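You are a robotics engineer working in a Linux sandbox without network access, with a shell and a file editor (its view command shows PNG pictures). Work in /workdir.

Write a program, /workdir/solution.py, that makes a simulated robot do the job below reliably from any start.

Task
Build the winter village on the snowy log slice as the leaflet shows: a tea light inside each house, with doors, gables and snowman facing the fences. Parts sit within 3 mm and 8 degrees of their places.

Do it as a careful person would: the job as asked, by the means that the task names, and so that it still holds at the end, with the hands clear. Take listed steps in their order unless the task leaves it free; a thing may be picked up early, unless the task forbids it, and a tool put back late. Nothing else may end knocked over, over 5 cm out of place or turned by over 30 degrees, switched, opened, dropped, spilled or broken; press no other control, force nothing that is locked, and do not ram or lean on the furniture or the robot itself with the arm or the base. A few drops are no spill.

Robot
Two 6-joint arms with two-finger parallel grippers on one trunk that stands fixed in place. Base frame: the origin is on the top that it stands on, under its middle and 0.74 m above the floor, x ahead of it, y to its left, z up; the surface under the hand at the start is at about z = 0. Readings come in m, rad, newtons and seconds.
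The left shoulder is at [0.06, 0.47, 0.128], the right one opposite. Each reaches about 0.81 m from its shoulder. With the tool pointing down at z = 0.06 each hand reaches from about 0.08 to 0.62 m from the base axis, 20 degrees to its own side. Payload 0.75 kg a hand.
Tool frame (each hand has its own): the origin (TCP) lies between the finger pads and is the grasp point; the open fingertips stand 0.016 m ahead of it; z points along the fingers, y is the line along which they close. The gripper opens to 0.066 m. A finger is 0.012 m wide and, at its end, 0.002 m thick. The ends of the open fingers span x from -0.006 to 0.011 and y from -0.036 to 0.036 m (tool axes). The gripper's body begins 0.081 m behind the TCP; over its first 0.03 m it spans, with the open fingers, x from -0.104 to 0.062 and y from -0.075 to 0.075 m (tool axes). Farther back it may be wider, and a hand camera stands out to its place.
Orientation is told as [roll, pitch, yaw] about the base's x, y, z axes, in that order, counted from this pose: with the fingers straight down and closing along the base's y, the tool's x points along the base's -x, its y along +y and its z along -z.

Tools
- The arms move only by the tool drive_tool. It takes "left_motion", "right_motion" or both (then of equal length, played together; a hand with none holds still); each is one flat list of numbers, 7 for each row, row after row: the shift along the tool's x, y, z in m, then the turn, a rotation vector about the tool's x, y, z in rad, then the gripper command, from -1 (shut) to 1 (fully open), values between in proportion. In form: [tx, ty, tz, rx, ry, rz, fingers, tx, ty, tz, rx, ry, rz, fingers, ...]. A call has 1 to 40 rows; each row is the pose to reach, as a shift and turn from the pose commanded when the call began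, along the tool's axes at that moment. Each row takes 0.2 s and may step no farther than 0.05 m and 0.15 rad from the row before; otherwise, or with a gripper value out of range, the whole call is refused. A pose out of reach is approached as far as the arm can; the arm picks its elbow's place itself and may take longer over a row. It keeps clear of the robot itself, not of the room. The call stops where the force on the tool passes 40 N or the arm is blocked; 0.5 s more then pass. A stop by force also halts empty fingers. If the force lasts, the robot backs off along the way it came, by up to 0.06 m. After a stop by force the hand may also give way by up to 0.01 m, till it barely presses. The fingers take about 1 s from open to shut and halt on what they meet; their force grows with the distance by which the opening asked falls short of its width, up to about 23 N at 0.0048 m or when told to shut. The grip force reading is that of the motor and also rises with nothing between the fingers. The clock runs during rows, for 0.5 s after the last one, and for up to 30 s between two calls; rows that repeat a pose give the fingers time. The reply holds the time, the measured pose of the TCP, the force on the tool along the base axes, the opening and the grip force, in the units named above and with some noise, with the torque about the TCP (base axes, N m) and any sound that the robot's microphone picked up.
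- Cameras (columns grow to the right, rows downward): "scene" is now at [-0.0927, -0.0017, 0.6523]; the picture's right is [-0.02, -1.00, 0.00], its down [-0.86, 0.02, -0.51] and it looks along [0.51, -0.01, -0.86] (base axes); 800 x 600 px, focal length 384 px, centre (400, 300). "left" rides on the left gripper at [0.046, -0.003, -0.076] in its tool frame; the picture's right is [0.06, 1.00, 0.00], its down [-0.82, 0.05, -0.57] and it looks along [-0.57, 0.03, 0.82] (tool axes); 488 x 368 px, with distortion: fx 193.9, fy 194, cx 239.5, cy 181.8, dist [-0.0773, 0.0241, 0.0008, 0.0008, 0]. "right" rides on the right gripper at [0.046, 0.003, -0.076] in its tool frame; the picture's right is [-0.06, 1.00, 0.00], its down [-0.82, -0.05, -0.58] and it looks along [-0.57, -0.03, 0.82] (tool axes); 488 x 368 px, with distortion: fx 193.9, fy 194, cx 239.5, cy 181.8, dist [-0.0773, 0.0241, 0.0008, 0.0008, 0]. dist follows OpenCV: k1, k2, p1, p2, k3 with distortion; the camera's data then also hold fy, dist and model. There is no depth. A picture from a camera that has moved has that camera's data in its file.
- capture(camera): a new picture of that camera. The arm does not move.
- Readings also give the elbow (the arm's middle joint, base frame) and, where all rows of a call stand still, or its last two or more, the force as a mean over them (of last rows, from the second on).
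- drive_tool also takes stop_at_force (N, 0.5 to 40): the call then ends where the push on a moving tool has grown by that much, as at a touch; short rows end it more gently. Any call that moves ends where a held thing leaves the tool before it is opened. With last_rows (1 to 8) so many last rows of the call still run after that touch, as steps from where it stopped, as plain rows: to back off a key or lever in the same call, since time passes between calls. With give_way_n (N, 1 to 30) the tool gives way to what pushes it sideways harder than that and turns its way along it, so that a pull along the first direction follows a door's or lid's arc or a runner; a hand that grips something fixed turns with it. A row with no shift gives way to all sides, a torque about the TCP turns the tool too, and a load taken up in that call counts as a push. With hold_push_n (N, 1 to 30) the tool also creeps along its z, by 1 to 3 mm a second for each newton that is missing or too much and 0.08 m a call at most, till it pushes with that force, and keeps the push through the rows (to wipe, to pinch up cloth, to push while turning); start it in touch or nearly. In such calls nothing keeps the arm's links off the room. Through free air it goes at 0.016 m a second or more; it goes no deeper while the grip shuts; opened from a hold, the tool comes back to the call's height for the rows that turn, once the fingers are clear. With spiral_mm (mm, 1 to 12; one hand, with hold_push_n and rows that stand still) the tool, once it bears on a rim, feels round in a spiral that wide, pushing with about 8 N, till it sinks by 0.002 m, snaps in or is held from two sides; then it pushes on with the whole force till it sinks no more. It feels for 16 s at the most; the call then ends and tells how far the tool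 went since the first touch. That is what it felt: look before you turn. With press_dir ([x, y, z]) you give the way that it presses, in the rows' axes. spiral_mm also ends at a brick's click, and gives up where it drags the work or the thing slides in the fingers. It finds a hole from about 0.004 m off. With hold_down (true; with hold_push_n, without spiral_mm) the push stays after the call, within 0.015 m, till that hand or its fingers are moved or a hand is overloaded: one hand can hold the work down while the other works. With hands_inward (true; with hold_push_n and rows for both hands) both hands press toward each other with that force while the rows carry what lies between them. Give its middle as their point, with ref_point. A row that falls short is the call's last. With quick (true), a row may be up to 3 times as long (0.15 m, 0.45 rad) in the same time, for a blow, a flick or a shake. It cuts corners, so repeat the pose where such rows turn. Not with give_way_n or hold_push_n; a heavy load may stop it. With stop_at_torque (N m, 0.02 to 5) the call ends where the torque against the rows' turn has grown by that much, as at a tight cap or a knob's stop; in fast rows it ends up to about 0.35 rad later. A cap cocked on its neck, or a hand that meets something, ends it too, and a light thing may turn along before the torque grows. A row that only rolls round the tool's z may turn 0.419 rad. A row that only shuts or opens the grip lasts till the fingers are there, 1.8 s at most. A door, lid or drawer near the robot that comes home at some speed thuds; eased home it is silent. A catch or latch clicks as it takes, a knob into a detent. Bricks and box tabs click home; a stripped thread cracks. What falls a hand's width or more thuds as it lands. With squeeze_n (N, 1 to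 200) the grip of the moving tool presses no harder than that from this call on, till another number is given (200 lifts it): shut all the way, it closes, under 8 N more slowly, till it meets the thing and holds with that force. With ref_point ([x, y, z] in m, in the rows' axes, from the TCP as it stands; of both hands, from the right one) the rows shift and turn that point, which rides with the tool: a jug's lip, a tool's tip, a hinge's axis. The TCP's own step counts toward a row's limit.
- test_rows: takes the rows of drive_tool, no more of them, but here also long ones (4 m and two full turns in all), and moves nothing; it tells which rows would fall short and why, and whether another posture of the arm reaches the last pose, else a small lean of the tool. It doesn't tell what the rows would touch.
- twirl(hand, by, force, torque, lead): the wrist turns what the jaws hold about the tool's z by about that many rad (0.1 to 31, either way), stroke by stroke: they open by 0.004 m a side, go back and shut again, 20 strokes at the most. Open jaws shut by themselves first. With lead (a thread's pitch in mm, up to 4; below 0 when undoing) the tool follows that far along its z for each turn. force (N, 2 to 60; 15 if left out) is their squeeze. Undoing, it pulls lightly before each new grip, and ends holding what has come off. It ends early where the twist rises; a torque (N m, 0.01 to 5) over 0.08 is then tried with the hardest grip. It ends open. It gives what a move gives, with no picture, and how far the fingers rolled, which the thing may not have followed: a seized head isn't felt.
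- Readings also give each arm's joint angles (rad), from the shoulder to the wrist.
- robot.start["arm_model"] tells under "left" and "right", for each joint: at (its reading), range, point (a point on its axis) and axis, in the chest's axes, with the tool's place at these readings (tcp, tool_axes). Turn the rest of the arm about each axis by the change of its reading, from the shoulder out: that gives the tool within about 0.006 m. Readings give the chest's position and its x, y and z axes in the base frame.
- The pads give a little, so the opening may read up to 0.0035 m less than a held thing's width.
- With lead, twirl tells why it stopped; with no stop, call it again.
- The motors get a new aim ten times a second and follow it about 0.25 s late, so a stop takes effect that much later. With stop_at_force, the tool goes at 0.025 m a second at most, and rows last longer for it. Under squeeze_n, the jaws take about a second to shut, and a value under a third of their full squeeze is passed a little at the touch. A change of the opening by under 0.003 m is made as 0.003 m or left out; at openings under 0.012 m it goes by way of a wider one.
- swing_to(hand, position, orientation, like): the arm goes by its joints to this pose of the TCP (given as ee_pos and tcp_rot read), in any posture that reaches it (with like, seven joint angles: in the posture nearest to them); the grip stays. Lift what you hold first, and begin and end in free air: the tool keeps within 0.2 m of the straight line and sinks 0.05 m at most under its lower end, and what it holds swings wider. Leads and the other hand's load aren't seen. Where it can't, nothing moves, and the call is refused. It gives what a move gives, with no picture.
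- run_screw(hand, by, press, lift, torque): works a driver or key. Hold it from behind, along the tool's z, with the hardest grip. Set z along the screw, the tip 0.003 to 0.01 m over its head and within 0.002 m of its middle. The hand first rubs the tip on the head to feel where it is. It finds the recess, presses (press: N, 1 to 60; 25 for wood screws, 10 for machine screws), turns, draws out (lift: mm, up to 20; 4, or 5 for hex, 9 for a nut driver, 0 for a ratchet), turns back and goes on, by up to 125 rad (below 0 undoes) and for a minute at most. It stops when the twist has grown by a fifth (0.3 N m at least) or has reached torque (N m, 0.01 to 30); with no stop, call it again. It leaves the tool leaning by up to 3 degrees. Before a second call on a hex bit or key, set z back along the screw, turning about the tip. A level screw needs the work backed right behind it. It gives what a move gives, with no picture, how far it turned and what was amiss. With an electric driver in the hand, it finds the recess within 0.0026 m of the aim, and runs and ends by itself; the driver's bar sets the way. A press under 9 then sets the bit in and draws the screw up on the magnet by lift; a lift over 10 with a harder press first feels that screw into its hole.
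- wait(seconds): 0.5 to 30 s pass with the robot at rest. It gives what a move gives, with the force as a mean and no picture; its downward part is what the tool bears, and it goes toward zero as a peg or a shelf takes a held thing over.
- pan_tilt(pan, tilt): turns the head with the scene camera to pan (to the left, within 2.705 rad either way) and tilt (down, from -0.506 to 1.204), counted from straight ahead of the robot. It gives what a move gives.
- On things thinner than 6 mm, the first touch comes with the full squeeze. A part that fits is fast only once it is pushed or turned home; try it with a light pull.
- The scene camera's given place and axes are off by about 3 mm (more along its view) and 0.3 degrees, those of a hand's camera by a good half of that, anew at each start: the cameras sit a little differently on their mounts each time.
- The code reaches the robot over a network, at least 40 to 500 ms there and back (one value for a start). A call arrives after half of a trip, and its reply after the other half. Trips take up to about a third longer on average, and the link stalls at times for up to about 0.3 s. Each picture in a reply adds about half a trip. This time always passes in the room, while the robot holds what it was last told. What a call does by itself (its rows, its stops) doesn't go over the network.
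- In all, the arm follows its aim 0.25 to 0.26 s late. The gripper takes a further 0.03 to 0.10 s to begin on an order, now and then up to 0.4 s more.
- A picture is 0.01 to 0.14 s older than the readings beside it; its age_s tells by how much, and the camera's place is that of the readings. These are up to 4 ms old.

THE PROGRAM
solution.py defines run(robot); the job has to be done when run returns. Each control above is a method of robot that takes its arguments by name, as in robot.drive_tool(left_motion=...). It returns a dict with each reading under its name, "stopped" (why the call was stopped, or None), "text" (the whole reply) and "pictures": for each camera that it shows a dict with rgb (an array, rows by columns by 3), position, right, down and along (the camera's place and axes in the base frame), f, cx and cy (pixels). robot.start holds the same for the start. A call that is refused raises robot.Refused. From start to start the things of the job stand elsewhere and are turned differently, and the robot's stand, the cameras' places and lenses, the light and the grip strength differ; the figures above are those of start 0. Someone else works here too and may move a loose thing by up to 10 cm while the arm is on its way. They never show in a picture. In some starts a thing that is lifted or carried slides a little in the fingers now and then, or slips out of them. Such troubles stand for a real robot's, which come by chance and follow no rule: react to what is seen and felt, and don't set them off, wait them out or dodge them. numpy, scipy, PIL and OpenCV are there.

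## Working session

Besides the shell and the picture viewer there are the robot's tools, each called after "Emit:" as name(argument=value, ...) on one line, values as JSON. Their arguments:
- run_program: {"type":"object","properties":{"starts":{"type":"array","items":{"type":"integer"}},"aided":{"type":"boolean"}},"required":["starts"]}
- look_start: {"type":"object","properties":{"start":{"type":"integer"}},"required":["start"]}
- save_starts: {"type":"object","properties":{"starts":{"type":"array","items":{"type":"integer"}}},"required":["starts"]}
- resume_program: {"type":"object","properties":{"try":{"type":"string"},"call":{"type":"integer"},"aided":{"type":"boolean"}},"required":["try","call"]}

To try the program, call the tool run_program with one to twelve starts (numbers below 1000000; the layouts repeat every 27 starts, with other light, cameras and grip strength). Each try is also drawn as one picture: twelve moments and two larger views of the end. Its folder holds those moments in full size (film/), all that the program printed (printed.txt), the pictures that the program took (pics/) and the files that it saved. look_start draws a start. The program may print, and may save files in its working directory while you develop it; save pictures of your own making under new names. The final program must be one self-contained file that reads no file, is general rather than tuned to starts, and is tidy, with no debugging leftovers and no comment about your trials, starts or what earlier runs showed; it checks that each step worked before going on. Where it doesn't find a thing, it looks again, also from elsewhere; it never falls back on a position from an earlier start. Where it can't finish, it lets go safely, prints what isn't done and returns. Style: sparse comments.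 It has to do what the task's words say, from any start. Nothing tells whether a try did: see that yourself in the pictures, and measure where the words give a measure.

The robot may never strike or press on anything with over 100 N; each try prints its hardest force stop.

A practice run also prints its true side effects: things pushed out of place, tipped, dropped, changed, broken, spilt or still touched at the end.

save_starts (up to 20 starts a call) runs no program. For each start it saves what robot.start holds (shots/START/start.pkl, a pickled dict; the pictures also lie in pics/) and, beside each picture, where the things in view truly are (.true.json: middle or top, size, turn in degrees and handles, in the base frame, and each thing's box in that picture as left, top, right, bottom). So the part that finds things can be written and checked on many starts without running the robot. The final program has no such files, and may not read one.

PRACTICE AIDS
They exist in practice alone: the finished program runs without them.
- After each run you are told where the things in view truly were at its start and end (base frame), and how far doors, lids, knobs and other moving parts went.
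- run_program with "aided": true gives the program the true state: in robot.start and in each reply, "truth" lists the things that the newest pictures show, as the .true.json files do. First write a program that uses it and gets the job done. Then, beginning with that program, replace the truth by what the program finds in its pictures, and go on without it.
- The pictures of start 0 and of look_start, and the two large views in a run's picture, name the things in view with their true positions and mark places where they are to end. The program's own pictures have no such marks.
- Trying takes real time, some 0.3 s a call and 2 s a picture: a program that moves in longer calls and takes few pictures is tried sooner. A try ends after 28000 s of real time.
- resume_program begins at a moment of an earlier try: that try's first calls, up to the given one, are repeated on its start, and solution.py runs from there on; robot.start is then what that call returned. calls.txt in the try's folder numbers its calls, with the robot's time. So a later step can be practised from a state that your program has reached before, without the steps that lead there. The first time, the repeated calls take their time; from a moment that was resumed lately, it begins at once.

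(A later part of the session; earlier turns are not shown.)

```bash
cd /workdir && cat src/c_vision.py
```

```text
# ---------------------------------------------------------------- pictures

class View:
    """A picture without its lens distortion, and the camera's pose."""

    def __init__(self, picture, T, blockers=()):
        self.T, self.f, self.mid = T, picture['f'], np.array([picture['cx'], picture['cy']])
        self.rgb = np.ascontiguousarray(picture['rgb'])
        self.size = np.array(self.rgb.shape[1::-1])
        if picture.get('dist') is not None:
            given, plain = (np.array([[self.f, 0, self.mid[0]], [0, fy, self.mid[1]], [0, 0, 1]])
                            for fy in (picture['fy'], self.f))
            maps = cv2.initUndistortRectifyMap(given, np.array(picture['dist']), None, plain, tuple(self.size), cv2.CV_32FC1)
            self.rgb = cv2.remap(self.rgb, *maps, cv2.INTER_CUBIC)
        self.grey = self.rgb.astype(np.float32)
        self.free = np.zeros(self.rgb.shape[:2], np.uint8)
        self.free[3:-3, 3:-3] = 1
        self.colours = None
        for quads in blockers:
            self.block(quads)

    @cached_property
    def smooth(self):
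        """The picture without the bristles and snow specks of the firs."""
        return cv2.medianBlur(cv2.medianBlur(self.rgb, 7), 7).astype(np.float32)

    @cached_property
    def detail(self):
        light = np.log(self.grey.sum(2) + 60)
        return cv2.GaussianBlur(light, (0, 0), .8) - cv2.GaussianBlur(light, (0, 0), 2)

    def resembles(self, other, quads):
        """Whether another picture has the same fine detail where these faces are."""
        at = cv2.erode(np.uint8(self.cover(quads)), np.ones((5, 5))) & self.free > 0
        return self.detail[at] @ other.detail[at] > .45 * norm(self.detail[at]) * norm(other.detail[at])

    def pixels(self, P):
        """Where points in the camera's frame lie in the picture."""
        return P[..., :2] * (self.f / np.maximum(P[..., 2:], 3)) + self.mid

    def rays(self, uv):
        return np.c_[(uv - self.mid) / self.f, np.ones(len(uv))]

    def index(self, uv):
        ij = np.clip(uv + .5, 0, self.size - 1).astype(np.int32)
        return ij[..., 1] * self.size[0] + ij[..., 0]

    def shows(self, P):
        P = apply(inv(self.T), P)
        return (self.free.ravel()[self.index(self.pixels(P))] > 0) & (P[..., 2] > 10)

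    def cover(self, quads, grow=0):
        mask = np.zeros_like(self.free)
        quads = apply(inv(self.T), quads)
        for q in np.clip(self.pixels(quads[quads[..., 2].max(1) > 3]), -2e4, 2e4):
            cv2.fillConvexPoly(mask, (q * 8).astype(np.int32), 1, shift=3)
        return cv2.dilate(mask, np.ones((2 * grow + 1,) * 2, np.uint8)) > 0

    def block(self, quads):
        self.free[self.cover(quads, 3)] = 0

    def board_colours(self):
        """The colours seen where the board should be, relative to its own."""
        P = apply(inv(self.T), BOARD_POINTS[self.shows(BOARD_POINTS)])
        samples = self.grey.reshape(-1, 3)[self.index(self.pixels(P))]
        return samples[(samples[:, 1] > 25) & (samples[:, 1] < 215)] / BOARD_RGB

    def classify(self, tint):
        """How well each pixel suits each material, with the board as the measure of the light."""
        pixels, samples = self.grey.reshape(-1, 3), self.board_colours()
        samples = samples[norm(unit(samples) - tint) < .04]
        gain = tint * np.median(norm(samples if len(samples) > 8 else pixels[::50] / BOARD_RGB))
        r, g, b = np.log(cv2.GaussianBlur(self.grey, (0, 0), .6).reshape(-1, 3) / gain.astype(np.float32) + 20).T
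        shade = np.where(pixels[:, 1] > 245, 5.7, (r + g + b) / 3), r - b, g - (r + b) / 2
        odds = []
        for row in PALETTE:
            light, warm, green = (feature - mean for feature, mean in zip(shade, row))
            far = (light / row[3]) ** 2 + ((warm - row[6] * light) / row[4]) ** 2
            far = 1 + (far + ((green - row[7] * light - row[8] * warm) / row[5]) ** 2) / 5
            odds.append(row[3:6].prod() ** -.6 / (far * far * far))
        self.colours = np.minimum(400 * np.array(odds) / np.max(odds, 0), 255).astype(np.uint8)
        self.reset()

    def reset(self):
        self.known = self.colours[[BOARD, TABLE]].max(0)
        self.depth = np.where(self.free.ravel(), 5000, -5000).astype(np.int16)

    def suits(self, material, at):
        return self.colours[material, at] * np.float32(1 / 255)

    def trace(self, mesh, T, at):
        """The depth and the face of a body at these pixels."""
        return cast(apply(inv(self.T) @ T, mesh.quads), self.rays(np.c_[at % self.size[0], at // self.size[0]]))

    def explain(self, mesh, T):
        """Marks the pixels that this body accounts for, and what it hides."""
        at = np.flatnonzero(self.cover(apply(T, mesh.quads), 1))
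        for part in np.array_split(at, 1 + len(at) // 8000):
            self.depth[part] = np.minimum(self.depth[part], self.trace(mesh, T, part)[0])
        self.known[at] = np.maximum(self.known[at], self.colours[:, at][np.unique(mesh.material)].max(0))

    def question(self, area):
        """White on white shows only by its edges: what stray edges enclose in this area is not accounted for."""
        area = cv2.erode(self.free * area, np.ones((5, 5)))
        sharp = cv2.morphologyEx(self.detail, cv2.MORPH_GRADIENT, np.ones((3, 3))) > .015
        stray = cv2.Canny(cv2.GaussianBlur(self.rgb, (0, 0), 1), 20, 40, L2gradient=True) * sharp * area
        for operation, size in ((cv2.MORPH_CLOSE, 41), (cv2.MORPH_OPEN, 5)):
            stray = cv2.morphologyEx(stray, operation, cv2.getStructuringElement(cv2.MORPH_ELLIPSE, (size, size)))
        self.known[(stray * area).ravel() > 0] //= 3


def tint_of(views):
    """A camera's colour cast, from the commonest colour on the board."""
    samples = unit(np.concatenate([view.board_colours() for view in views] + [np.ones((1, 3))]))
    tint = np.median(samples, 0)
    for _ in range(4):
        far = norm(samples - tint)
        tint = unit(np.median(samples[far <= max(.04, np.median(far))], 0))
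    return tint


def faces_before(view, bodies, rays):
    """The solid faces, in the camera's frame, of those bodies that may lie on the rays."""
    axis = unit(unit(rays).mean(0))
    cone = np.arccos(np.clip(unit(rays) @ axis, -1, 1)).max()
    faces = [np.zeros((0, 4, 3))]
    for mesh, T in bodies:
        T = inv(view.T) @ T
        centre = point(T, mesh.centre)
        if np.arccos(unit(centre) @ axis * .999999) < cone + np.arcsin(min(1, mesh.radius / norm(centre))) * 1.05:
            faces.append(apply(T, mesh.solid))
    return np.concatenate(faces)


def outline_of(mesh, T, step):
    """Points (camera frame) on the edges that face the camera, their direction, span and the materials beside them."""
    ends, face, twin, sharp = mesh.edges
    eye = inv(T)[:3, 3]
    facing = (mesh.normal * unit(eye - mesh.quads[:, 0])).sum(1)
    rim = (facing[twin] <= 0) | (twin < 0)
    drawn = (facing[face] > np.where(twin < 0, .15, 0)) & (rim | sharp & (facing[face] > .08) & (facing[twin] > .08))
    face, twin, rim = face[drawn], twin[drawn], rim[drawn]
    a, b = np.moveaxis(apply(T, ends[drawn]), 1, 0)
    length = norm(unit(a) - unit(b)) / step
    count = np.ceil(length).astype(int)
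    i = np.repeat(np.arange(len(a)), count)
    u = (np.arange(len(i)) - np.repeat(np.cumsum(count) - count, count) + .5) / count[i]
    outer = np.where(rim, mesh.beneath[face], mesh.material[twin])
    return a[i] + u[:, None] * (b - a)[i], (b - a)[i], mesh.trust * length[i] / count[i], mesh.material[face][i], outer[i]


class Contour:
    """The visible edges of bodies in a view, and the picture's edges that lie near each of their points."""

    def __init__(self, view, bodies, others, reach):
        camera = inv(view.T)
        found = [outline_of(mesh, camera @ T, (3 if mesh.radius < 100 else 5) / view.f) for mesh, T in bodies]
        P, along, span, inner, outer = (np.concatenate(a) for a in zip(*found))
        keep = np.flatnonzero((view.free.ravel()[view.index(view.pixels(P))] > 0) & (P[:, 2] > 10))
        if len(keep):
            rays = P[keep] / P[keep, 2:]
            keep = keep[cast(faces_before(view, bodies + others, rays), rays)[0] > P[keep, 2] - 1.5]
        self.view, self.P, self.span = view, P[keep], span[keep]
        self.inner, self.outer = inner[keep], outer[keep]
        self.uv = view.pixels(self.P)
        tangent = unit(view.pixels(self.P + .01 * unit(along[keep])) - self.uv)
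        self.normal = tangent @ [[0, 1], [-1, 0]]
        self.world = apply(view.T, self.P)
        if len(keep):
            self.scan(tangent, int(np.ceil(reach)))

    def scan(self, tangent, reach):
        view = self.view
        s = np.arange(-reach - 2, reach + 2.1, .5)
        lines = self.uv[:, None] + s[:, None] * self.normal[:, None]
        beside, bristly = np.float32([lines + k * tangent[:, None] for k in (-1, 0, 1)]), np.isin(self.inner, BRISTLES)
        left, mid, right = samples = np.array([cv2.remap(view.grey, at, None, cv2.INTER_CUBIC) for at in beside])
        if bristly.any():
            samples[:, bristly] = [cv2.remap(view.smooth, at[bristly], None, cv2.INTER_CUBIC) for at in beside]
        profile = (left + mid + right) / 3
        blinded = (profile[:, abs(s) < 2, 1].min(1) > 245) & np.isin(self.inner, (WHITE, CREAM))
        self.span[blinded] *= .2
        across = norm(profile[:, 2:] - profile[:, :-2])
        slant = norm(right - left)[:, 1:-1] / 2
        before, peak, after = across[:, 2:-4], across[:, 3:-3], across[:, 4:-2]
        at = view.index(lines)
        free = view.free.ravel()[at]
        is_peak = (peak >= before) & (peak > after) & (free[:, 2:-6] & free[:, 6:-2] > 0)
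        self.offset = s[4:-4] + .25 * (before - after) / np.minimum(before - 2 * peak + after, -1e-6) * is_peak
        # Bright faces glare over their edges.
        near, far = profile[:, 2:-6, 1], profile[:, 6:-2, 1]
        self.offset += .3 * (far - near) / (far + near + 1) + .15 * np.sign(far - near) * (np.maximum(far, near) > 250)
        floor = 3 + .025 * norm(profile[:, 4:-4])
        self.strength = is_peak * peak ** 2 / (peak ** 2 + floor ** 2 + 4 * slant[:, 3:-3] ** 2)
        if view.colours is not None:
            inner, outer = (view.suits(m[:, None], at) for m in (self.inner, self.outer))
            a, b = np.s_[:, 1:-7], np.s_[:, 7:-1]
            fits = np.where((self.inner == self.outer)[:, None], .6 * np.minimum(inner[a], inner[b]),
                            np.maximum(inner[a] * (1 - .7 * inner[b]), (self.outer >= 0)[:, None] * outer[b] * (1 - .7 * outer[a])))
            self.strength *= .2 + .8 * fits

    def errors(self, M, width):
        """After the motion M: the points, how far the matching edges lie from them, and how well they match."""
        world = apply(M, self.world)
        P = apply(inv(self.view.T), world)
        gap = self.offset - ((self.view.pixels(P) - self.uv) * self.normal).sum(1)[:, None]
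        weight = self.strength ** 2 * np.exp(-.5 * (gap / width) ** 2)
        total = weight.sum(1)
        slope = np.c_[self.normal, -(self.normal * P[:, :2]).sum(1) / P[:, 2]] * (self.view.f / P[:, 2:])
        return world, slope @ self.view.T[:3, :3].T, (weight * gap).sum(1) / (total + 1e-9), total / (total + .06)


def refine(bodies, views, sigma, frame=None, others=(), widths=(5, 2.5, 1.3, .8), start=np.eye(4)):
    """Moves rigidly joined bodies onto the pictures' edges; sigma tells how far they may be off, in a frame.
    Returns the motion and what the pictures tell about it."""
    frame = shift(point(bodies[0][1], bodies[0][0].centre)) if frame is None else rigid(frame)
    M, seen = start, np.zeros((6, 6))
    for width in widths:
        contours = [Contour(v, [(mesh, M @ T) for mesh, T in bodies], list(others), 2.2 * width) for v in views]
        base = inv(M)
        for _ in range(4):
            seen, pull = np.zeros((6, 6)), np.zeros(6)
            for c in contours:
                if len(c.P):
                    world, slope, gap, weight = c.errors(M @ base, width)
                    slope = slope @ frame[:3, :3]
                    J = np.c_[slope, np.cross(apply(inv(frame), world), slope)]
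                    weight = weight * c.span / (.3 + width ** 2)
                    seen += J.T @ (J * weight[:, None])
                    pull += J.T @ (gap * weight)
            step = np.linalg.solve(seen + np.diag(sigma ** -2), pull - twist(inv(frame) @ M @ frame) / sigma ** 2)
            M = rigid(frame @ from_twist(step) @ inv(frame) @ M)
    return M, seen


def climb(score, sigma, rounds=6, count=300):
    """The best-scoring twist, found by sampling ever closer around the good ones."""
    mean, best = np.zeros(len(sigma)), np.zeros(len(sigma))
    for _ in range(rounds):
        tried = np.r_[[best], mean + RANDOM.standard_normal((count, len(sigma))) * sigma]
        good = tried[np.argsort(-score(tried))[:count // 8]]
        mean, best, sigma = good.mean(0), good[0], .25 * sigma + .75 * good.std(0)
    return best


def align_camera(view, bodies, sigma):
    """Corrects the view's pose by fixed bodies: by colour, then by edges. Returns what the edges tell of it."""
    rays = view.rays(np.argwhere(view.free[::10, ::10])[:, ::-1] * 10.)
    depth, face = cast(np.concatenate([apply(inv(view.T) @ T, mesh.quads) for mesh, T in bodies]), rays)
    hit = np.isfinite(depth)
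    P, material = rays[hit] * depth[hit, None], np.concatenate([mesh.material for mesh, _ in bodies])[face[hit]]
    material = np.where(material == SNOW, WHITE, material)
    weight = 1 / np.sqrt(np.bincount(material)[material] + 20)

    def score(v):
        at = view.index(view.pixels(apply(from_twist(v), P)))
        return np.where(view.free.ravel()[at], view.suits(material, at), .5) @ weight

    start = view.T @ from_twist(climb(score, sigma * [.3, .3, .3, 1, 1, 1])) @ inv(view.T)
    M, seen = refine(bodies, [view], sigma, view.T, widths=(6, 4, 2.5, 1.3, .8), start=start)
    view.T = inv(M) @ view.T
    return seen


# ---------------------------------------------------------------- finding things

def evidence(mesh, T, views, count=72):
    """For each pose, the area of the pictures that the body would newly account for."""
    points, materials, areas = mesh.looks
    gain = np.zeros(len(T))
    for view in views:
        C = np.float32(inv(view.T) @ T)
        centre = point(C, mesh.centre)
        i = np.flatnonzero((abs(view.pixels(centre) - view.mid) < .6 * view.size).all(1) & (centre[:, 2] > 30))
        look = (-(centre[i, None] @ C[i, :3, :3])[:, 0] @ DIRECTIONS.T).argmax(1)
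        P = apply(C[i], points[look, :count])
        at = view.index(view.pixels(P))
        seen = view.depth[at] > P[..., 2] - 12
        weight = areas[look] * np.minimum(1, view.f * 1.6 / centre[i, 2])
        material = materials[look, :count]
        suits, known = view.suits(material, at), view.known[at] * np.float32(1 / 255)
        gain[i] += weight * (seen * TELLING[material] * (suits * (1 - known) - .5 * known * (1 - suits))).mean(1)
    return gain


def occupied(views, spots):
    """Those of the spots where most views show something that is not yet accounted for."""
    odd, seen = np.zeros((2, len(spots)))
    for view in views:
        P = apply(inv(view.T), spots)
        at = view.index(view.pixels(P))
        shown = (view.depth[at] > P[:, 2]) & (P[:, 2] > 30)
        odd, seen = odd + shown * (view.known[at] < 128), seen + shown
    return spots[odd > .5 * seen + .2]


def varied(T, mesh, count):
    """The first of these poses that differ from one another, only a few for one place."""
    centres, upright, open_, kept = point(T, mesh.centre), T[:, 2, 2] > .9999, np.ones(len(T), bool), []
    crowd = np.zeros(len(T))
    while len(kept) < count and open_.any():
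        i = open_.argmax()
        near = norm(centres - centres[i]) < 24
        crowd += near
        open_ &= (crowd < 3 + count // 12) & ~(near & (T[:, :3, 2] @ T[i, :3, 2] > .75) & (upright == upright[i]))
        kept.append(i)
    return T[kept]


def search(mesh, views, spots, ground):
    """The best poses of a body, bred from random ways to rest on the spots."""
    count, feet = 5000, thinned(mesh.corners, 10)
    lean = RANDOM.choice([0, 0, 0, 0, 20, 33, 90, 90, 103, 135, 180], count) * DEG
    spin = RANDOM.integers(0, 4, count) * np.pi / 2 + (lean < 1) * RANDOM.uniform(0, 2, count)
    T = (shift(RANDOM.choice(spots, count) * [1, 1, -9]) @ turn(Z, RANDOM.uniform(0, 2 * np.pi, count)) @ turn(Y, lean)
         @ turn(Z, spin) @ shift(-mesh.centre))
    for keep, step, detail in ((48, 1, 18), (36, .9, 24), (24, .7, 36), (18, .6, 36), (12, .5, 48), (11, .4, 72),
                               (9, .25, 72), (8, .15, 72), (8, 0, 72)):
        P = apply(T, feet)
        floor = np.minimum(ground.height(P), BOARD_HEIGHT + SLICE_HEIGHT)
        sunk = (floor - P[..., 2]).max(1)
        T[:, 2, 3] += sunk - np.clip(sunk, -5, np.where(floor.max(1) > BOARD_HEIGHT, 10, 2))
        order = np.argsort(-evidence(mesh, T, views, detail) * (1 + .04 * T[:, 2, 2] + .04 * (T[:, 2, 2] > .9999)))
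        T = varied(T[order], mesh, keep)
        if step:
            T = np.tile(T, (max(20, 360 // keep), 1, 1))
            change = RANDOM.standard_normal((len(T), 6)) * spread(6, 6, 4, 14, 14, 30) * step
            change *= RANDOM.random(change.shape) < [.7, .7, .5, .4, .4, .6]
            change[:keep] = 0
            centre = shift(point(T, mesh.centre))
            T = centre @ from_twist(change) @ inv(centre) @ T
    return T


def likely_poses(mesh, T, view, frame, sigma):
    """Those of many poses, strewn around T in a frame, that suit the picture's colours best."""
    changes = RANDOM.standard_normal((3000, 6)) * sigma * RANDOM.uniform(.5, 2, (3000, 1))
    poses = frame @ from_twist(changes) @ inv(frame) @ T
    return poses[np.argsort(-evidence(mesh, poses, [view]))[:8]]


def agreement(bodies, views, others=()):
    """The length of the bodies' edges that the views confirm, and the length that should show."""
    found = due = 1e-6
    for view in views:
        contour = Contour(view, bodies, list(others), 2)
        if len(contour.P):
            found, due = found + contour.span @ contour.errors(np.eye(4), .7)[3], due + contour.span.sum()
    return np.array([found, due])


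def likeness(mesh, T, views):
    """How well the pictures' colours suit the body, in log units."""
    total = 0
    for view in views:
        at = np.flatnonzero(view.cover(apply(T, mesh.solid), 1))
        depth, face = view.trace(mesh, T, at)
        seen = depth < view.depth[at] + 6
        suits = view.suits(mesh.material[face[seen]], at[seen])
        total += np.log(.1 + suits).sum() + .8 * seen.sum()
    return total


def fitted(mesh, T, views, others, ground):
    """The pose that the edges give, upright where that suits nearly as well, and the share of edges confirmed."""
    views = [v for v in views if v.shows(point(T, mesh.centre)[None])[0]]
    T = refine([(mesh, T)], views, spread(4, 4, 4, 8, 8, 10), others=others, widths=(3, 2, 1.3, .8))[0] @ T
    centre, skin = point(T, mesh.centre), apply(T, mesh.skin)
    heights = ground.including([body for body in others if norm(body[1][:3, 3] - centre) < 130 and body[0].radius < 100]).height(skin)
    sunk = np.mean(skin[:, 2] < heights - np.where(heights > BOARD_HEIGHT, 12, 3))
    share = np.divide(*agreement([(mesh, T)], views, others)) - sunk
    floor = ground.height(centre)
    floor = BOARD_HEIGHT if floor == RACK_HEIGHT else floor
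    if abs(T[2, 2]) > .94 and abs(centre[2] - mesh.centre[2] - floor) < (18 if floor < 20 else 9):
        up = shift([*centre[:2], floor]) @ turn(Z, np.arctan2(T[1, 0], T[0, 0])) @ shift(mesh.centre * [-1, -1, 0])
        up = refine([(mesh, up)], views, spread(3, 3, .05, .02, .02, 8), others=others, widths=(2, 1.3, .8))[0] @ up
        up_share = np.divide(*agreement([(mesh, up)], views, others)) + .08 - sunk
        if up_share > share:
            return up, up_share
    return T, share


def table_spots(ground, *heights):
    spots = level(np.mgrid[70:650:5, -580:580:5].reshape(2, -1).T, 0)
    spots[:, 2] = ground.height(spots)
    return np.concatenate([spots[spots[:, 2] < 50] + height * Z for height in heights])


def find(kinds, views, others, ground):
    """Poses for as many of these kinds of part as show, the clearest first."""
    spots = table_spots(ground, 8, 22, 55)
    left, others, best, found, tried = list(kinds), list(others), {}, [], 0
    while left:
        kind = max(left, key=lambda k: best[k][0] if k in best else np.inf)
        mesh = MESHES[kind]
        if kind in best and best[kind][0] <= 25:
            if len(found) == tried:
                break
            best, tried = {}, len(found)
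        elif kind in best and evidence(mesh, best[kind][2][None], views)[0] > .85 * best[kind][1]:
            T = best.pop(kind)[2]
            kind = max((k for k in left if k.split()[-1] == kind.split()[-1] == 'roof' or k == kind),
                       key=lambda k: likeness(MESHES[k], T, views))
            left.remove(kind)
            found.append((kind, T))
            others.append((MESHES[kind], T))
            for view in views:
                view.explain(MESHES[kind], T)
            continue
        spots = occupied(views, spots)
        best[kind] = 0, 0, None
        for T in search(mesh, views, spots, ground) if len(spots) else ():
            if .36 * evidence(mesh, T[None], views)[0] > best[kind][0]:
                T, share = fitted(mesh, T, views, others, ground)
                gain = evidence(mesh, T[None], views)[0]
                best[kind] = max(best[kind], (gain * np.clip(share - .28, 0, .4), gain, T), key=lambda b: b[0])
    return found
```

```bash
cd /workdir && cat src/d_arm.py src/e_space.py
```

```text
# ---------------------------------------------------------------- arms

UPPER_ARM, ELBOW_BEND, FOREARM, WRIST = np.hypot(300, 59.55), np.arctan2(59.55, 300), 300, 199.7
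LOWEST = np.array([-3.054, -1.815, .035, -3.054, .25, -3.054]) + .06
HIGHEST = np.array([3.054, 1.2217, 3.107, 3.054, 2.199, 3.054]) - .06
POINTING_DOWN = np.diag([-1., 1, -1])
JITTER = np.array([1.4, 1.8, 3.5, 2.2, 3.2, 2.5]) / 1000
SHAKE = np.sin(np.arange(1, 12)[:, None] * np.pi / [3, 3, 3, 3, 3, 2] + [0, 0, 0, 0, 1.57, 0]) * [3, 0, 0, 8, 12, 11] / 1000
SHOULDER, WRIST_PITCH = np.eye(6)[[1, 4]]
CALIBRATION_SPREAD = np.r_[np.array([1.2, .8, .8, 3, 1.5, 4]) * DEG, spread(2, 2, 2, .2, .2, .2), 5, 5, 2]


class Setback(Exception):
    """A step did not go as planned; the job looks again and goes on from what it finds."""


def wrap(a):
    return (a + np.pi) % (2 * np.pi) - np.pi


def forward(shoulder, q):
    q = np.moveaxis(q, -1, 0)
    waist = shift(shoulder) @ turn(Z, q[0])
    elbow = waist @ turn(Y, q[1] + ELBOW_BEND) @ shift(UPPER_ARM * Z) @ turn(Y, q[2] - ELBOW_BEND)
    return elbow @ shift(FOREARM * Z) @ turn(Z, q[3]) @ turn(Y, q[4]) @ turn(Z, q[5]) @ shift(WRIST * Z)


def inverse(shoulder, T):
    """Joint angles, elbow up; NaN beyond reach."""
    x, y, z = np.moveaxis(point(T, -WRIST * Z) - shoulder, -1, 0)
    c = (x * x + y * y + z * z - UPPER_ARM ** 2 - FOREARM ** 2) / (2 * UPPER_ARM * FOREARM)
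    bend = np.arccos(np.clip(c, -1, 1))
    waist = np.arctan2(y, x)
    lean = np.arctan2(np.hypot(x, y), z) - np.arctan2(FOREARM * np.sin(bend), UPPER_ARM + FOREARM * np.cos(bend))
    M = inv(turn(Z, waist) @ turn(Y, lean + bend)) @ T
    q = np.stack([waist, lean - ELBOW_BEND, bend + ELBOW_BEND, np.arctan2(M[..., 1, 2], M[..., 0, 2]), tilt_of(M),
                  np.arctan2(M[..., 2, 1], -M[..., 2, 0])], -1)
    return np.where((abs(c) < .96)[..., None], q, np.nan)


def leeway(q):
    """How far the joints are from their limits, and the hand's back from the forearm."""
    wrist = np.interp(abs(q[..., 5]), (2.4, 2.8), (2.07, 1.8)) - q[..., 4]
    return np.minimum(np.minimum(q - LOWEST, HIGHEST - q).min(-1), wrist)


def sag(q):
    """How far gravity moves each joint from its aim."""
    return np.array([0, .02 * np.sin(q[1] + ELBOW_BEND) + .007 * np.sin(q[1] + q[2] + q[4]), 0, 0, 0, 0])


def friction(q):
    """How far each joint's aim has to lead it before it moves."""
    load = np.sin(q[1] + ELBOW_BEND) + .7 * np.sin(q[1] + q[2]) + .3 * np.sin(q[1] + q[2] + q[4])
    return np.array([2.3, 8 + 8.5 * max(load, 0), 5.5, 3, 4.5, 3]) / 1000


def camera_pose(picture):
    u, _, v = np.linalg.svd(np.array([picture['right'], picture['down'], picture['along']]).T)
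    return pose(u @ v, np.array(picture['position']) * 1000)


class Arm:
    def __init__(self, robot, name):
        self.robot, self.name, self.side = robot, name, 1 if name == 'left' else -1
        self.shoulder = np.array([60, 470 * self.side, 128.1])
        self.errors, self.tint = np.zeros(len(CALIBRATION_SPREAD)), None
        self.opening, self.held, self.awkward = OPEN, None, []
        self.read(robot.start)
        self.mount = inv(forward(self.shoulder, self.q)) @ camera_pose(robot.start['pictures'][name])
        self.aim = self.q - sag(self.q)

    def read(self, reply):
        R = Rotation.from_euler('xyz', reply[self.name + '_tcp_rot']).as_matrix() @ POINTING_DOWN
        exact = inverse(self.shoulder, pose(R, np.array(reply[self.name + '_ee_pos']) * 1000))
        q = np.delete(reply[self.name + '_joint angles'], 2) * [-self.side, 1, 1, -self.side, 1, -self.side]
        self.q = exact if abs(exact - q).max() < .005 else q
        self.width, self.push = reply[self.name + '_grip_width'] * 1000, reply[self.name + '_wrist_force'][2]

    def tool(self, q=None, errors=None):
        """Where the tool truly is at these joint readings."""
        errors = self.errors if errors is None else errors
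        return forward(self.shoulder + errors[12:15], (self.q if q is None else q) + errors[:6])

    def camera(self, q=None, errors=None):
        errors = self.errors if errors is None else errors
        return self.tool(q, errors) @ self.mount @ from_twist(errors[6:12])

    def joints(self, T, least_leeway=0):
        q = wrap(inverse(self.shoulder + self.errors[12:15], T) - self.errors[:6])
        return np.where(leeway(q)[..., None] > least_leeway, q, np.nan)

    def calibrate(self, sightings):
        """Fits the errors of the joints and the mount to sightings: readings, the camera's true pose, and how well that is known."""
        q, T, seen = (np.array(a) for a in zip(*sightings))
        doubt = np.linalg.inv(seen / 4 + np.diag(spread(99, 99, 99, 30, 30, 30) ** -2)) + np.diag(spread(.7, .7, .7, .2, .2, .2) ** 2)
        back, weight = inv(T), np.linalg.inv(np.linalg.cholesky(doubt))

        def misfit(errors):
            off = back @ self.camera(q, errors)
            off = np.c_[off[:, :3, 3], Rotation.from_matrix(off[:, :3, :3]).as_rotvec()]
            return np.r_[(weight @ off[..., None]).ravel(), errors / CALIBRATION_SPREAD]

        fit = least_squares(misfit, self.errors, loss='soft_l1', f_scale=1.5, x_scale=CALIBRATION_SPREAD)
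        self.errors = fit.x
        note('cal', self.name, fit.x[:6] / DEG, fit.x[6:9], fit.x[12:], 'res', norm(fit.fun[:-15].reshape(-1, 6)))

    def slack(self):
        """How far each joint's aim pulls ahead of it."""
        return self.aim + sag(self.q) - self.q

    def send(self, aims, touching=False, **options):
        """Plays joint aims as rows of the tool. In free air, what the joints then read corrects the reckoned aim."""
        before, trail = self.q, np.r_[[self.aim], aims]
        for first in range(0, len(aims), 40):
            part = aims[first:first + 40]
            steps = inv(forward(self.shoulder, self.aim)) @ forward(self.shoulder, part)
            rows = np.c_[steps[:, :3, 3] / 1000, Rotation.from_matrix(steps[:, :3, :3]).as_rotvec(),
                         np.full(len(part), 2 * self.opening / OPEN - 1)]
            try:
                reply = self.robot.drive_tool(**{self.name + '_motion': rows.ravel().tolist()}, **options)
            except self.robot.Refused as refusal:
                raise Setback(str(refusal)) from None
            self.read(reply)
            self.aim = part[-1]
            if reply['stopped'] or 'out of reach' in reply['text']:
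                self.aim = self.q
                raise Setback(reply['stopped'] or 'a pose is out of reach')
        if not touching:
            if norm(reply[self.name + '_wrist_force']) > 18:
                raise Setback('the hand has met something')
            limit, way = friction(self.q), np.sign(trail[-1] - trail[-3:][0])
            miss = np.where(way * (self.q - before) > .002, way * limit, np.clip(self.slack(), -limit, limit)) - self.slack()
            chance = JITTER * (2 if abs(self.q - before).max() < .2 else .5)
            self.aim = self.aim + miss - .6 * np.clip(miss, -chance, chance)

    def follow(self, way, step=40, rest=1, **options):
        """Moves through joint readings, leading each joint by its friction."""
        if not np.isfinite(way).all():
            raise Setback('a pose is out of reach')
        aims, before, lead = [self.aim], self.q, np.clip(self.slack(), -friction(self.q), friction(self.q))
        for q in way:
            turned = np.where(abs(q - before) > .0006, np.sign(q - before) * friction(q), lead)
            if abs(turned - lead).max() > .015:
                aims.append(before + .8 * turned - sag(before))
            before, lead = q, turned
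            for count in range(1, 200):
                stretch = np.linspace(aims[-1], q + lead - sag(q), count + 1)
                T = forward(self.shoulder, stretch)
                hops = inv(T[:-1]) @ T[1:]
                if norm(hops[:, :3, 3]).max() < step and Rotation.from_matrix(hops[:, :3, :3]).magnitude().max() < .14:
                    break
            aims += list(stretch[1:])
        self.send(np.array(aims[1:] + aims[-1:] * rest), **options)

    def glide(self, T, step=12, **options):
        """Moves the tool straight to a pose."""
        start = self.tool()
        change = twist(inv(start) @ T)
        way = self.joints(start @ from_twist(np.linspace(0, 1, 2 + int(norm(change[:3]) / 30))[1:, None] * change), -.035)
        if not abs(way - self.q).max() < 1:
            raise Setback('a pose is out of reach')
        self.follow(way, step, **options)

    def jacobian(self, at):
        T = self.tool(self.q + np.r_[np.zeros((1, 6)), 1e-5 * np.eye(6)])
        return offset(T[0], T[1:], at).T / 1e-5

    def settle(self, goal, at, tolerance, tries=5, hovering=False):
        """Brings a point of the tool to where the goal has it, with those joints that spoil least by their jitter.
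        When hovering, the shoulder is left to close the gap later. Returns the error that is left."""
        for tried in range(tries + 1):
            J, error = self.jacobian(at) / tolerance[:, None], offset(self.tool(), goal, at) / tolerance
            options = []
            for used in itertools.product((False, True), repeat=6):
                used, change = np.array(used), np.zeros(6)
                free = used | (np.arange(6) == 1) & hovering
                change[free] = np.linalg.lstsq(J[:, free], error, rcond=None)[0]
                left = error - J @ change
                options.append((left @ left + ((J * JITTER * used) ** 2).sum() + .05 * used.sum(), change * used, left))
            left, change = options[0][2], min(options, key=lambda o: o[0])[1]
            note('settle', left * tolerance / spread(1, 1, 1, 1, 1, 1), change * 1000, self.slack() * 1000)
            if max(norm(left[:2]), abs(left[2:]).max()) < 1 or not change.any() or tried == tries:
                return left * tolerance
            self.follow([self.q + change], 12, rest=0)

    def lower(self, foot, height, depth, force, shakes=()):
        """Lowers a point of the tool to a height and on till it bears with this force, shaking it where it bears early.
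        The shoulder alone closes the gap; farther down the wrist keeps the way straight."""
        J = self.jacobian(foot)[:3]
        drop, sink = SHOULDER / -J[2, 1], np.linalg.lstsq(J * (SHOULDER + WRIST_PITCH), -Z, rcond=None)[0]
        reached = height - point(self.tool(), foot)[2]
        rim = self.aim - self.slack() + friction(self.q) * SHOULDER - reached * drop
        lead = np.sign(sink) * friction(self.q) * WRIST_PITCH
        step = np.clip(force * (J[2, 1] / 500) ** 2, 1.5, 4)
        asked, stuck, shakes = max(reached, 0) + .5, False, list(shakes)
        for _ in range(18):
            asked += 0 if stuck else step
            aim = rim + (asked * sink + lead if reached > 2.5 else asked * drop)
            rows = aim + shakes.pop(0) * SHAKE if stuck else np.linspace(self.aim, aim, 2 + int(max(asked - reached, 0) / 5))[1:]
            self.send(np.r_[rows, [aim]], touching=True)
            before, reached = reached, height - point(self.tool(), foot)[2]
            stuck = self.push > force * (1 if reached - before < step / 2 else 1.6) or asked - reached > 3 + 2 * step
            note('lower', len(rows), asked, reached, self.push, stuck, point(self.tool(), foot)[:2])
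            if reached > depth + 1.5 or stuck and (reached > max(depth - 2, 4.5) or not shakes):
                break
        self.send((self.aim - self.slack())[None], touching=True)

    def grip(self, opening, **options):
        self.opening = min(opening, OPEN)
        self.send(self.aim[None], touching=True, **options)

    def pointing_down(self, x, y, z):
        return self.joints(shift([x, y * self.side, z]) @ pose(POINTING_DOWN))

    def looking(self, target, distance, heading, pitch):
        """The tool's pose from which the camera sees the target just beyond the fingertips."""
        T = turn(Z, heading) @ turn(Y, -pitch) @ pose(POINTING_DOWN)
        return shift(target) @ T @ shift(-self.mount[:3, 3] - np.multiply.outer(distance, unit(Z - .25 * X)))


# ---------------------------------------------------------------- free space

class Relief:
    """The height of whatever stands at each place, also widened by several margins."""
    CELL, CORNER, SHAPE, MARGINS = 1.5, np.array([-90, -720]), (560, 960), (0, 1.5, 3, 4.5, 7.5, 12)

    def __init__(self, heights, overhangs):
        self.heights, self.overhangs = heights, overhangs

    @classmethod
    def of_room(cls, board, village, leaflet):
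        cells = level(np.indices(cls.SHAPE).reshape(2, -1).T * cls.CELL + cls.CORNER, 0)

        def within(frame, xs, ys):
            x, y, _ = apply(inv(frame), cells).T
            return (x > xs[0]) & (x < xs[1]) & (y > ys[0]) & (y < ys[1])

        base = np.hypot(cells[:, 0] - 60, abs(cells[:, 1]) - 470)
        layers = [within(board, BOARD_X, BOARD_Y) * BOARD_HEIGHT, *[within(board, *r) * RACK_HEIGHT for r in RACKS],
                  (norm((apply(inv(village), cells)[:, :2] - [2, 0]) / SLICE_SIZE) < 1) * (BOARD_HEIGHT + SLICE_HEIGHT),
                  within(leaflet, (0, 180), (-170, 170)) * np.minimum(1.73 * (cells[:, 0] - leaflet[0, 3]), 265),
                  within(leaflet, (0, 180), (-212, 212)) * 4, np.interp(base, (58, 60, 109, 110), (220, 95, 95, 0)),
                  (~within(BOARD_POSE, (-999, 340), (-999, 640)) | (norm(cells) < 55)) * 900]
        return cls(np.max(layers, 0).reshape(cls.SHAPE).astype(np.float32), [(leaflet @ SHEET[0], SHEET[1]), WINDOW])

    def index(self, P):
        ij = np.clip((P[..., :2] - self.CORNER) / self.CELL + .5, 0, np.subtract(self.SHAPE, 1)).astype(np.int32)
        return ij[..., 0] * self.SHAPE[1] + ij[..., 1]

    def height(self, P):
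        return self.heights.ravel()[self.index(P)]

    def including(self, bodies):
        heights = self.heights.copy()
        for mesh, T in bodies:
            P = apply(T, mesh.skin)
            np.maximum.at(heights.ravel(), self.index(P), P[:, 2])
        return Relief(cv2.morphologyEx(heights, cv2.MORPH_CLOSE, np.ones((3, 3))), self.overhangs)

    def flooded(self):
        """As if a tall part might stand anywhere."""
        return Relief(np.maximum(self.heights, 110), self.overhangs)

    def shrunk(self):
        return Relief(cv2.erode(self.heights, np.ones((2, 2))) - 2.5, self.overhangs)

    @cached_property
    def widened(self):
        sizes = [2 * round(m / self.CELL) + 1 for m in self.MARGINS]
        return [cv2.dilate(self.heights, cv2.getStructuringElement(cv2.MORPH_ELLIPSE, (k, k))).ravel() for k in sizes]

    def headroom(self, P):
        """For each set of points the least distance from what overhangs the table."""
        gap, far = np.full(P.shape[:-1], 99.), P[..., 0] > 460
        for T, half in self.overhangs:
            gap[far] = np.minimum(gap[far], norm(np.maximum(abs(apply(inv(T), P[far])) - half, 0)))
        return gap.min(-1)

    def clearance(self, P, above):
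        """For each set of points the widest margin by which all stay clear, or -1."""
        at, z = self.index(P), P[..., 2] - above
        margin = np.max([np.where((z > h[at]).all(-1), m, -1) for m, h in zip(self.MARGINS, self.widened)], 0)
        return np.clip(self.headroom(P) - above / 2, -1, margin)

    def room(self, arm, q, opening, above=1.5):
        """How clear the hand stays in each posture; -1 where it touches anything or the arm itself."""
        room = np.full(len(q), -1.)
        ok = np.flatnonzero(leeway(q) > -.05)
        if len(ok):
            q = q[ok]
            T = arm.tool(q)
            hand, wrist = apply(T, HAND_POINTS), point(T, -WRIST * Z)
            elbow = arm.shoulder + point(turn(Z, q[:, 0]) @ turn(Y, q[:, 1] + ELBOW_BEND), UPPER_ARM * Z)
            apart = distance_to(hand[:, HAND_POINTS[:, 2] > -150], arm.shoulder[None], elbow) > 50
            fingers = apply(T, both(FINGER_POINTS, np.broadcast_to(opening, len(room))[ok]))
            forearm = np.linspace(elbow, wrist, 8, axis=1)
            clear = np.minimum(self.clearance(fingers, above), self.clearance(hand, above + 6) - 3)
            room[ok] = np.where(apart & (self.clearance(forearm, 55) > 10), np.maximum(clear, -1), -1)
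        return room

    def passable(self, arm, q, need=7):
        """Whether the hand and what it holds stay that clear in each posture."""
        ok = self.room(arm, q, max(arm.width, arm.opening), 1 + need) >= need
        if arm.held is not None and need and ok.any():
            ok[ok] = self.clearance(apply(arm.tool(q[ok]) @ arm.held.in_hand, arm.held.mesh.corners), 10) >= need
        return ok


def distance_to(P, a, b):
    """The least distance of each set of points from its segment."""
    P, d = P - a[:, None], (b - a)[:, None]
    return norm(P - d * np.clip((P * d).sum(-1) / (d * d).sum(-1), 0, 1)[..., None]).min(1)


def backed(T, distance):
    """The tool's pose drawn back as steeply as its fingers allow."""
    across = T[..., :3, 1]
    return shift(distance * unit(Z - across * across[..., 2:])) @ T


def raised(arm, q, height):
    T = arm.tool(q)
    up = arm.joints(backed(T, height))
    if abs(up - q).max() < .9:
        return up
    return q - SHOULDER * height / max(norm(T[:2, 3] - arm.shoulder[:2]), 300)


def route(arm, goal, relief):
    """Postures that lead to the goal: up, across and down, else by random detours."""
    def clear(a, b, need=7, grace=0, among=relief):
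        return among.passable(arm, np.linspace(a, b, 4 + int(abs(b - a) @ [50, 50, 40, 20, 20, 8]))[grace:], need).all()

    if not np.isfinite(goal).all():
        raise Setback('a pose is out of reach')
    starts, ends = ([[q, raised(arm, q, height)] for height in (0, 20, 45, 75, 110, 150)] for q in (arm.q, goal))
    starts = [way for way in starts if clear(*way, 0, 2)] or starts[:3]
    ends = [way for way in ends if clear(*way, 0)]
    for among in (relief.flooded(), relief):
        for up, down in sorted(np.ndindex(len(starts), len(ends)), key=sum):
            if clear(starts[up][1], ends[down][1], among=among):
                return starts[up][1:] + ends[down][::-1]
    trees, home = (starts[-2:], ends[-2:]), arm.pointing_down(330, 300, 230)
    for attempt in range(400 if ends else 0):
        mine, other = trees[attempt % 2], trees[1 - attempt % 2]
        way = mine[RANDOM.integers(len(mine))]
        q = way[-1] + RANDOM.random() * RANDOM.uniform(.3, 1, 6) * (home - way[-1]) + RANDOM.normal(0, .08, 6)
        if clear(q, q) and clear(way[-1], q, 1 if len(way) == 2 else 7, attempt // 100):
            mine.append(way + [q])
            nearest = min(other, key=lambda way: norm(way[-1] - q) + (len(way) == 2))
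            if clear(q, nearest[-1]):
                start, end = (nearest, mine[-1]) if attempt % 2 else (mine[-1], nearest)
                return start[1:] + end[::-1]
    arm.awkward.append(goal)
    raise Setback('no free way for the hand')
```

```bash
cd /workdir && cat src/f_grasp.py; cat dev/u1.py; cat dev/b2.py; cat dev/ed.py; cat dev/r.sh
```

```text
# ---------------------------------------------------------------- grasps

# Into how many equal positions a full turn divides, the squeeze in N, and the tool's best lean and its latitude in degrees.
HANDLING = {'light': (24, 12, 0, 22), 'house': (1, 14, 0, 22), 'roof': (2, 14, 0, 22), 'tower': (4, 14, 12, 22),
            'spire': (4, 14, 0, 22), 'fir': (24, 6, 37, 14), 'lamp': (24, 12, 30, 14), 'snowman': (1, 12, 12, 22),
            'fence': (2, 12, 12, 18)}

# Height of the pads, width, first heading and step between headings of the jaws, least and greatest lean, and a cost.
TRUNK = (8, 16, 0, 15, 82, 180, 6)
GRIPS = {
    'light': [(19.5, 35, 0, 15, 0, 45, 0), (10, 35, 0, 15, 0, 120, 3)],
    'house': [(34, 48, 0, 90, 0, 45, 0), (25, 48, 0, 90, 0, 180, 1)],
    'roof': [(15, 51, 90, 180, 0, 180, 0), (10, 58.6, 0, 180, 0, 180, 6)],
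    'tower': [(66, 26, 0, 90, 0, 60, 0), (45, 26, 0, 90, 0, 180, 1)],
    'spire': [(8.5, 29, 0, 90, 0, 120, 0), (24, 15.5, 0, 90, 0, 120, 9)],
    'green fir': [(28, 35, 0, 15, 0, 120, 0), TRUNK],
    'teal fir': [(27, 28, 0, 15, 0, 120, 0), TRUNK],
    'lamp': [(62, 16, 0, 15, 0, 120, 0)],
    'snowman': [(23.5, 25.4, 0, 15, 0, 120, 0), (46, 18.6, 0, 15, 0, 45, 1.5)],
    'fence': [(21, 56, 0, 180, 0, 120, 0), (24, 4, 90, 180, 0, 180, 6)],
}

# How far from upright a part rests on its side, where that is not a right angle.
LYING = {'fir': 104, 'snowman': 97, 'spire': 107}
APPROACH = 45


class Part:
    def __init__(self, kind, T):
        self.kind, self.family, self.mesh, self.T = kind, kind.split()[-1], MESHES[kind], T
        self.symmetry, self.squeeze, self.lean, self.latitude = HANDLING[self.family]
        self.round = self.symmetry == 24 or kind == 'snowman'
        self.faint = self.family in ('fir', 'lamp', 'snowman', 'fence')
        self.views, self.rested, self.oriented, self.doubts = [], [], self.symmetry > 1, 0
        self.in_hand, self.holds, self.width = None, [], 0

    @property
    def body(self):
        return self.mesh, self.T

    @property
    def centre(self):
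        return point(self.T, self.mesh.centre)

    @property
    def upright(self):
        return self.T[2, 2] > .9995

    def grasps(self):
        """The tool's poses in the part's frame, the widths held and their costs. What lies may be taken by the very tips."""
        found = [(turn(Z, heading * DEG) @ shift(height * Z) @ turn(Y, -lean * DEG) @ pose(POINTING_DOWN) @ shift(-PAD - short * Z),
                  width, cost + .8 * short)
                 for height, width, first, step, least, most, cost in GRIPS.get(self.kind) or GRIPS[self.family]
                 for heading in range(first, 360, step) for lean in np.arange(-most, most + 1, 7.5) if abs(lean) >= least
                 for short in ((0, 5) if self.T[2, 2] < .5 else (0,))]
        return (np.array(a) for a in zip(*found))

    def blindness(self, grasps):
        """A cost for grasps in which the hand's camera sees the foot less well, or the snowman's nose is hidden or touched."""
        lean = np.arctan2(-grasps[:, 2, 0], -grasps[:, 2, 2]) / DEG
        off, end_on = abs(lean - self.lean), (self.mesh.centre[2] / 16) ** 2 * np.exp(-((lean + 26) / 16) ** 2)
        nose = 1.5 * (1 + grasps[:, 0, 0]) + 8 * grasps[:, 0, 1] ** 6
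        return (off / self.latitude) ** 2 / (1 + off / 50) + end_on + nose * (self.family == 'snowman')


def differ(A, B, part):
    """Whether two poses of a part are too far apart for one plan."""
    change = offset(np.eye(4), inv(A) @ B, part.mesh.centre)
    return norm(change[:3]) > 8 or norm(change[3:6 - part.round]) > 9 * DEG


def posture_cost(arm, T, relief):
    """How awkward each of the tool's poses is, with the way to it, and the joints for it."""
    cost, q = np.full(len(T), np.inf), np.full((len(T), 6), np.nan)
    ok = np.flatnonzero((T[:, 2, 2] < -.45) & (abs(T[:, 2, 1]) < .75))
    if len(ok):
        q[ok], back = arm.joints(T[ok]), arm.joints(backed(T[ok], APPROACH))
        near = np.minimum(leeway(q[ok]), leeway(back) + .05)
        bent = np.minimum(q[ok, 2], back[:, 2]) - ELBOW_BEND
        cost[ok] = (3 * (1 + T[ok, 2, 2]) + 2 * T[ok, 2, 1] ** 2 + 4 * np.exp(-near / .08) + 12 * np.exp(-(bent - .28) / .1)
                    + 3 * np.exp(-(q[ok, 4] - .25) / .2) + .05 * q[ok, 5] ** 2)
        cost[ok] += sum(2.5 * np.exp(-(norm(q[ok] - failed) / .4) ** 2) for failed in arm.awkward)
        cost[ok[~(abs(back - q[ok]).max(1) < .7)]] = np.inf
        outer = np.flatnonzero((cost < np.inf) & (abs(T[:, 0, 3] - 340) > 100))
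        cost[outer[relief.clearance(apply(backed(T[outer], APPROACH), HAND.corners), 8) < 6]] = np.inf
    return cost, q


def openings(arm, q, widths, relief, spares):
    """A cost for how tight each posture is, and the best opening for it."""
    costs, barred = [], relief.clearance(apply(backed(arm.tool(np.nan_to_num(q)), APPROACH), HAND_POINTS), 8) < 6
    for spare in spares:
        spare = np.minimum(spare, OPEN - widths)
        room = relief.room(arm, q, widths + spare, .5)
        costs.append((np.where(barred | (room < 0), np.inf, 5 / (1 + abs(room)) + 12 / spare), widths + spare))
    costs = np.array(costs)
    return costs[costs[:, 0].argmin(0), :, np.arange(len(q))].T


class Plan:
    """The cheapest way for one of the arms to take a part, or to keep its hold, and bring it to one of the targets."""

    def __init__(self, arms, part, targets, extra, relief, limit, final=False):
        self.cost, self.part, self.arm, self.final = limit, part, None, final
        care = 1 if final else .2
        if part.in_hand is not None:
            arm, grasp = next(arm for arm in arms if arm.held is part), inv(part.in_hand)[None]
            width = np.array([min(arm.width + 1, OPEN - 2)])
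            self.deliver(arm, grasp, width, width, care * part.blindness(grasp), targets, extra, relief.shrunk())
            return
        grasps, widths, own = part.grasps()
        tips = apply(part.T @ grasps, both(FINGER_TIP, widths + 8))
        own = own + care * part.blindness(grasps) + 6 * np.exp(-np.maximum(tips[..., 2] - relief.height(tips), 0).min(1) / 2)
        for arm in arms:
            cost, q = posture_cost(arm, part.T @ grasps, relief)
            ok = np.flatnonzero(cost + own < self.cost)
            tight, opening = openings(arm, q[ok], widths[ok], relief, (8, 12, 22))
            cost = (cost + own)[ok] + tight
            ok, cost, opening = (a[cost < self.cost] for a in (ok, cost, opening))
            self.deliver(arm, grasps[ok], widths[ok], opening, cost, targets, extra, relief)

    def deliver(self, arm, grasps, widths, opening, cost, targets, extra, relief):
        there, q = posture_cost(arm, (targets[:, None] @ grasps).reshape(-1, 4, 4), relief)
        total = (there.reshape(len(targets), len(grasps)) + cost + extra[:, None]).ravel()
        order = np.argsort(total)[:4000]
        for batch in np.array_split(order, 1 + len(order) // 150):
            if not len(batch) or total[batch[0]] + 1.2 >= self.cost:
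                break
            tight, release = openings(arm, q[batch], widths[batch % len(grasps)], relief, (6, 9, 14))
            i = (total[batch] + tight).argmin()
            if total[batch[i]] + tight[i] < self.cost:
                target, n = divmod(batch[i], len(grasps))
                self.cost, self.arm, self.target = total[batch[i]] + tight[i], arm, targets[target]
                self.grasp, self.width, self.opening, self.release = grasps[n], widths[n], opening[n], release[i]


def free_spots(relief, clutter, radius, count):
    """Level, empty places on either side, well apart and within easy reach, and a cost for each."""
    heights = relief.heights
    steps = cv2.morphologyEx(heights, cv2.MORPH_GRADIENT, np.ones((3, 3))) > 1
    space = cv2.distanceTransform(np.uint8(~steps & (heights <= BOARD_HEIGHT)), cv2.DIST_L2, 5).ravel() * relief.CELL
    taken = cv2.distanceTransform(np.uint8(heights <= RACK_HEIGHT), cv2.DIST_L2, 5).ravel() * relief.CELL
    spots = level(np.mgrid[100:560:10, -480:481:10].reshape(2, -1).T, 0)
    spots[:, 2], at = relief.height(spots), relief.index(spots)
    reach = np.hypot(spots[:, 0] - 60, abs(spots[:, 1]) - 470)
    cost = np.where(space[at] > radius + 6, ((reach - 340) / 110) ** 2 + 6 * np.exp(-(taken[at] - radius) / 25), np.inf)
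    cost += .1 * cKDTree(clutter[:, :2]).query_ball_point(spots[:, :2], radius + 25, return_length=True)
    kept, open_ = [], cost < np.inf
    for side in (1, -1) * count:
        here = open_ & (spots[:, 1] * side > 0)
        if here.any():
            kept.append(np.where(here, cost, np.inf).argmin())
            open_ &= norm(spots - spots[kept[-1]]) > 85
    return spots[kept], cost[kept]


def prospects(arms, part, poses, relief):
    """How awkward it would be to take a part from each of these poses so that it can then be stood up."""
    grasps, _, own = Part(part.kind, poses[0]).grasps()
    ok = (grasps[:, 2, 2] < -.45) & (apply(grasps, HAND.corners)[..., 2].min(1) > 8)
    tools, own = (poses[:, None] @ grasps[ok]).reshape(-1, 4, 4), (own + .6 * part.blindness(grasps))[ok]
    cost = np.minimum(*[posture_cost(arm, tools, relief)[0] for arm in arms])
    ok = np.flatnonzero(cost < np.inf)
    cost[ok[relief.clearance(apply(tools[ok], HAND.corners), 8) < 4]] = np.inf
    return np.min(cost.reshape(len(poses), -1) + own, 1, initial=20)


def resting_poses(arms, part, relief, clutter):
    """Where and how a part can be set down to be taken anew, and the cost that is then still to come."""
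    attitudes = [np.eye(4)] * (part.family not in ('lamp', 'fence'))
    if part.T[2, 2] < .5 or not attitudes:
        rolled = np.arctan2(part.T[2, 1], -part.T[2, 0]) * part.round
        attitudes += [turn(Y, LYING.get(part.family, 90) * DEG) @ turn(Z, rolled + k * np.pi / 2)
                      for k in range(0, 4, 1 + (part.symmetry == 2))]
    poses, costs = [], []
    for attitude in attitudes:
        corners, standing = apply(attitude, part.mesh.corners), attitude[2, 2] > .5
        middle = point(attitude, part.mesh.centre) * [1, 1, 0] + corners[:, 2].min() * Z
        spots, cost = free_spots(relief, clutter, norm((corners - middle)[:, :2]).max(), 5 if standing else 3)
        poses.append((shift(spots)[:, None] @ turn(Z, np.arange(18) * 20 * DEG) @ shift(-middle) @ attitude).reshape(-1, 4, 4))
        costs.append(np.repeat(cost, 18) + (6 if standing else 17 + prospects(arms, part, poses[-1], relief)))
    poses = np.concatenate(poses)
    in_vain = sum((norm(poses[:, :3, 3] - T[:3, 3]) < 150) & (poses[:, :3, 2] @ T[:3, 2] > .85) for T in part.rested if T[2, 2] < .5)
    return poses, np.concatenate(costs) + 8 * in_vain


from ch import *
import sys
s,V=loadup(sys.argv[1]);n=lib.note
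lib.note=lambda *a:print(a[0],a[1],a[2][:3,3].round(),round(tilt_of(a[2])/DEG)) if a[0]=='found' else None
t=time.time();s.update(V);print(time.time()-t,s.missing())
if len(sys.argv)>2:
  c=np.array(eval(sys.argv[2]),float);r=float(sys.argv[3]);I=[]
  for i,v in enumerate(V):
    if v.shows(c[None])[0]: I.append(tag(draw(v,[p.body for p in s.parts]+s.slice(),c=c,r=r,n=300,gain=1.),str(i)))
  sheet(I[:15],5)
# finder benchmark on stored surveys
from ch import *
import sys,os,lib
lib.note=lambda *a:None
runs=sorted(os.path.basename(f)[:-4] for f in glob.glob('/workdir/cache/sv/*.pkl'))
runs=runs[int(sys.argv[1])::2] if sys.argv[1] in '01' else sys.argv[1:]
os.makedirs('/workdir/cache/found',exist_ok=True)
for run in runs:
    s,V,d=loadsv(run);t=time.time();s.update(V);t=time.time()-t
    TR=[(NAME[t['name']],np.array(t['centre'])*1e3,t['tilt']) for t in truth(int(run.split('start')[1])%27) if t['name'] in NAME]
    out=[];used=set()
    for k,c,tl in TR:
        P=[p for p in s.parts if p.kind==k and norm(p.centre-c)<12]
        if not P: out.append(f'MISS {k} {c.round()}')
        else:
            used.add(P[0]);a=tilt_of(P[0].T)/DEG
            if k.endswith('house'): a=min(a,180-a)
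            if norm(P[0].centre-c)>5 or abs(a-tl)>8: out.append(f'off {k} {(P[0].centre-c).round()} tilt {a:.0f}/{tl}')
    out+=[f'EXTRA {p.kind} {p.centre.round()}' for p in s.parts if p not in used]
    print(run,len(TR),len(s.parts),round(t),'s clutter',len(s.clutter),'; '.join(out),flush=True)
    pickle.dump([(p.kind,p.T) for p in s.parts],open(f'/workdir/cache/found/{run}.pkl','wb'))
def ed(name,*pairs):
    import glob
    p=glob.glob(f'/workdir/src/{name}_*.py')[0];s=open(p).read()
    for a,b in zip(pairs[::2],pairs[1::2]):
        assert s.count(a)==1,(name,s.count(a),a)
        s=s.replace(a,b)
    open(p,'w').write(s)
def between(name,a,b,new):
    import glob
    p=glob.glob(f'/workdir/src/{name}_*.py')[0];s=open(p).read()
    assert s.count(a)==1,(a,s.count(a));i=s.index(a);j=s.index(b,i+1) if b else len(s)
    open(p,'w').write(s[:i]+new+s[j:])
r () 
{ 
    awk -v a=$2 -v b=$3 '{n=substr($1,2)+0} /^\[/{on=(n>=a&&n<=b)} on' runs/$1/log.txt | grep -vE "${4:-keep|^$}" | cut -c1-150
}
```

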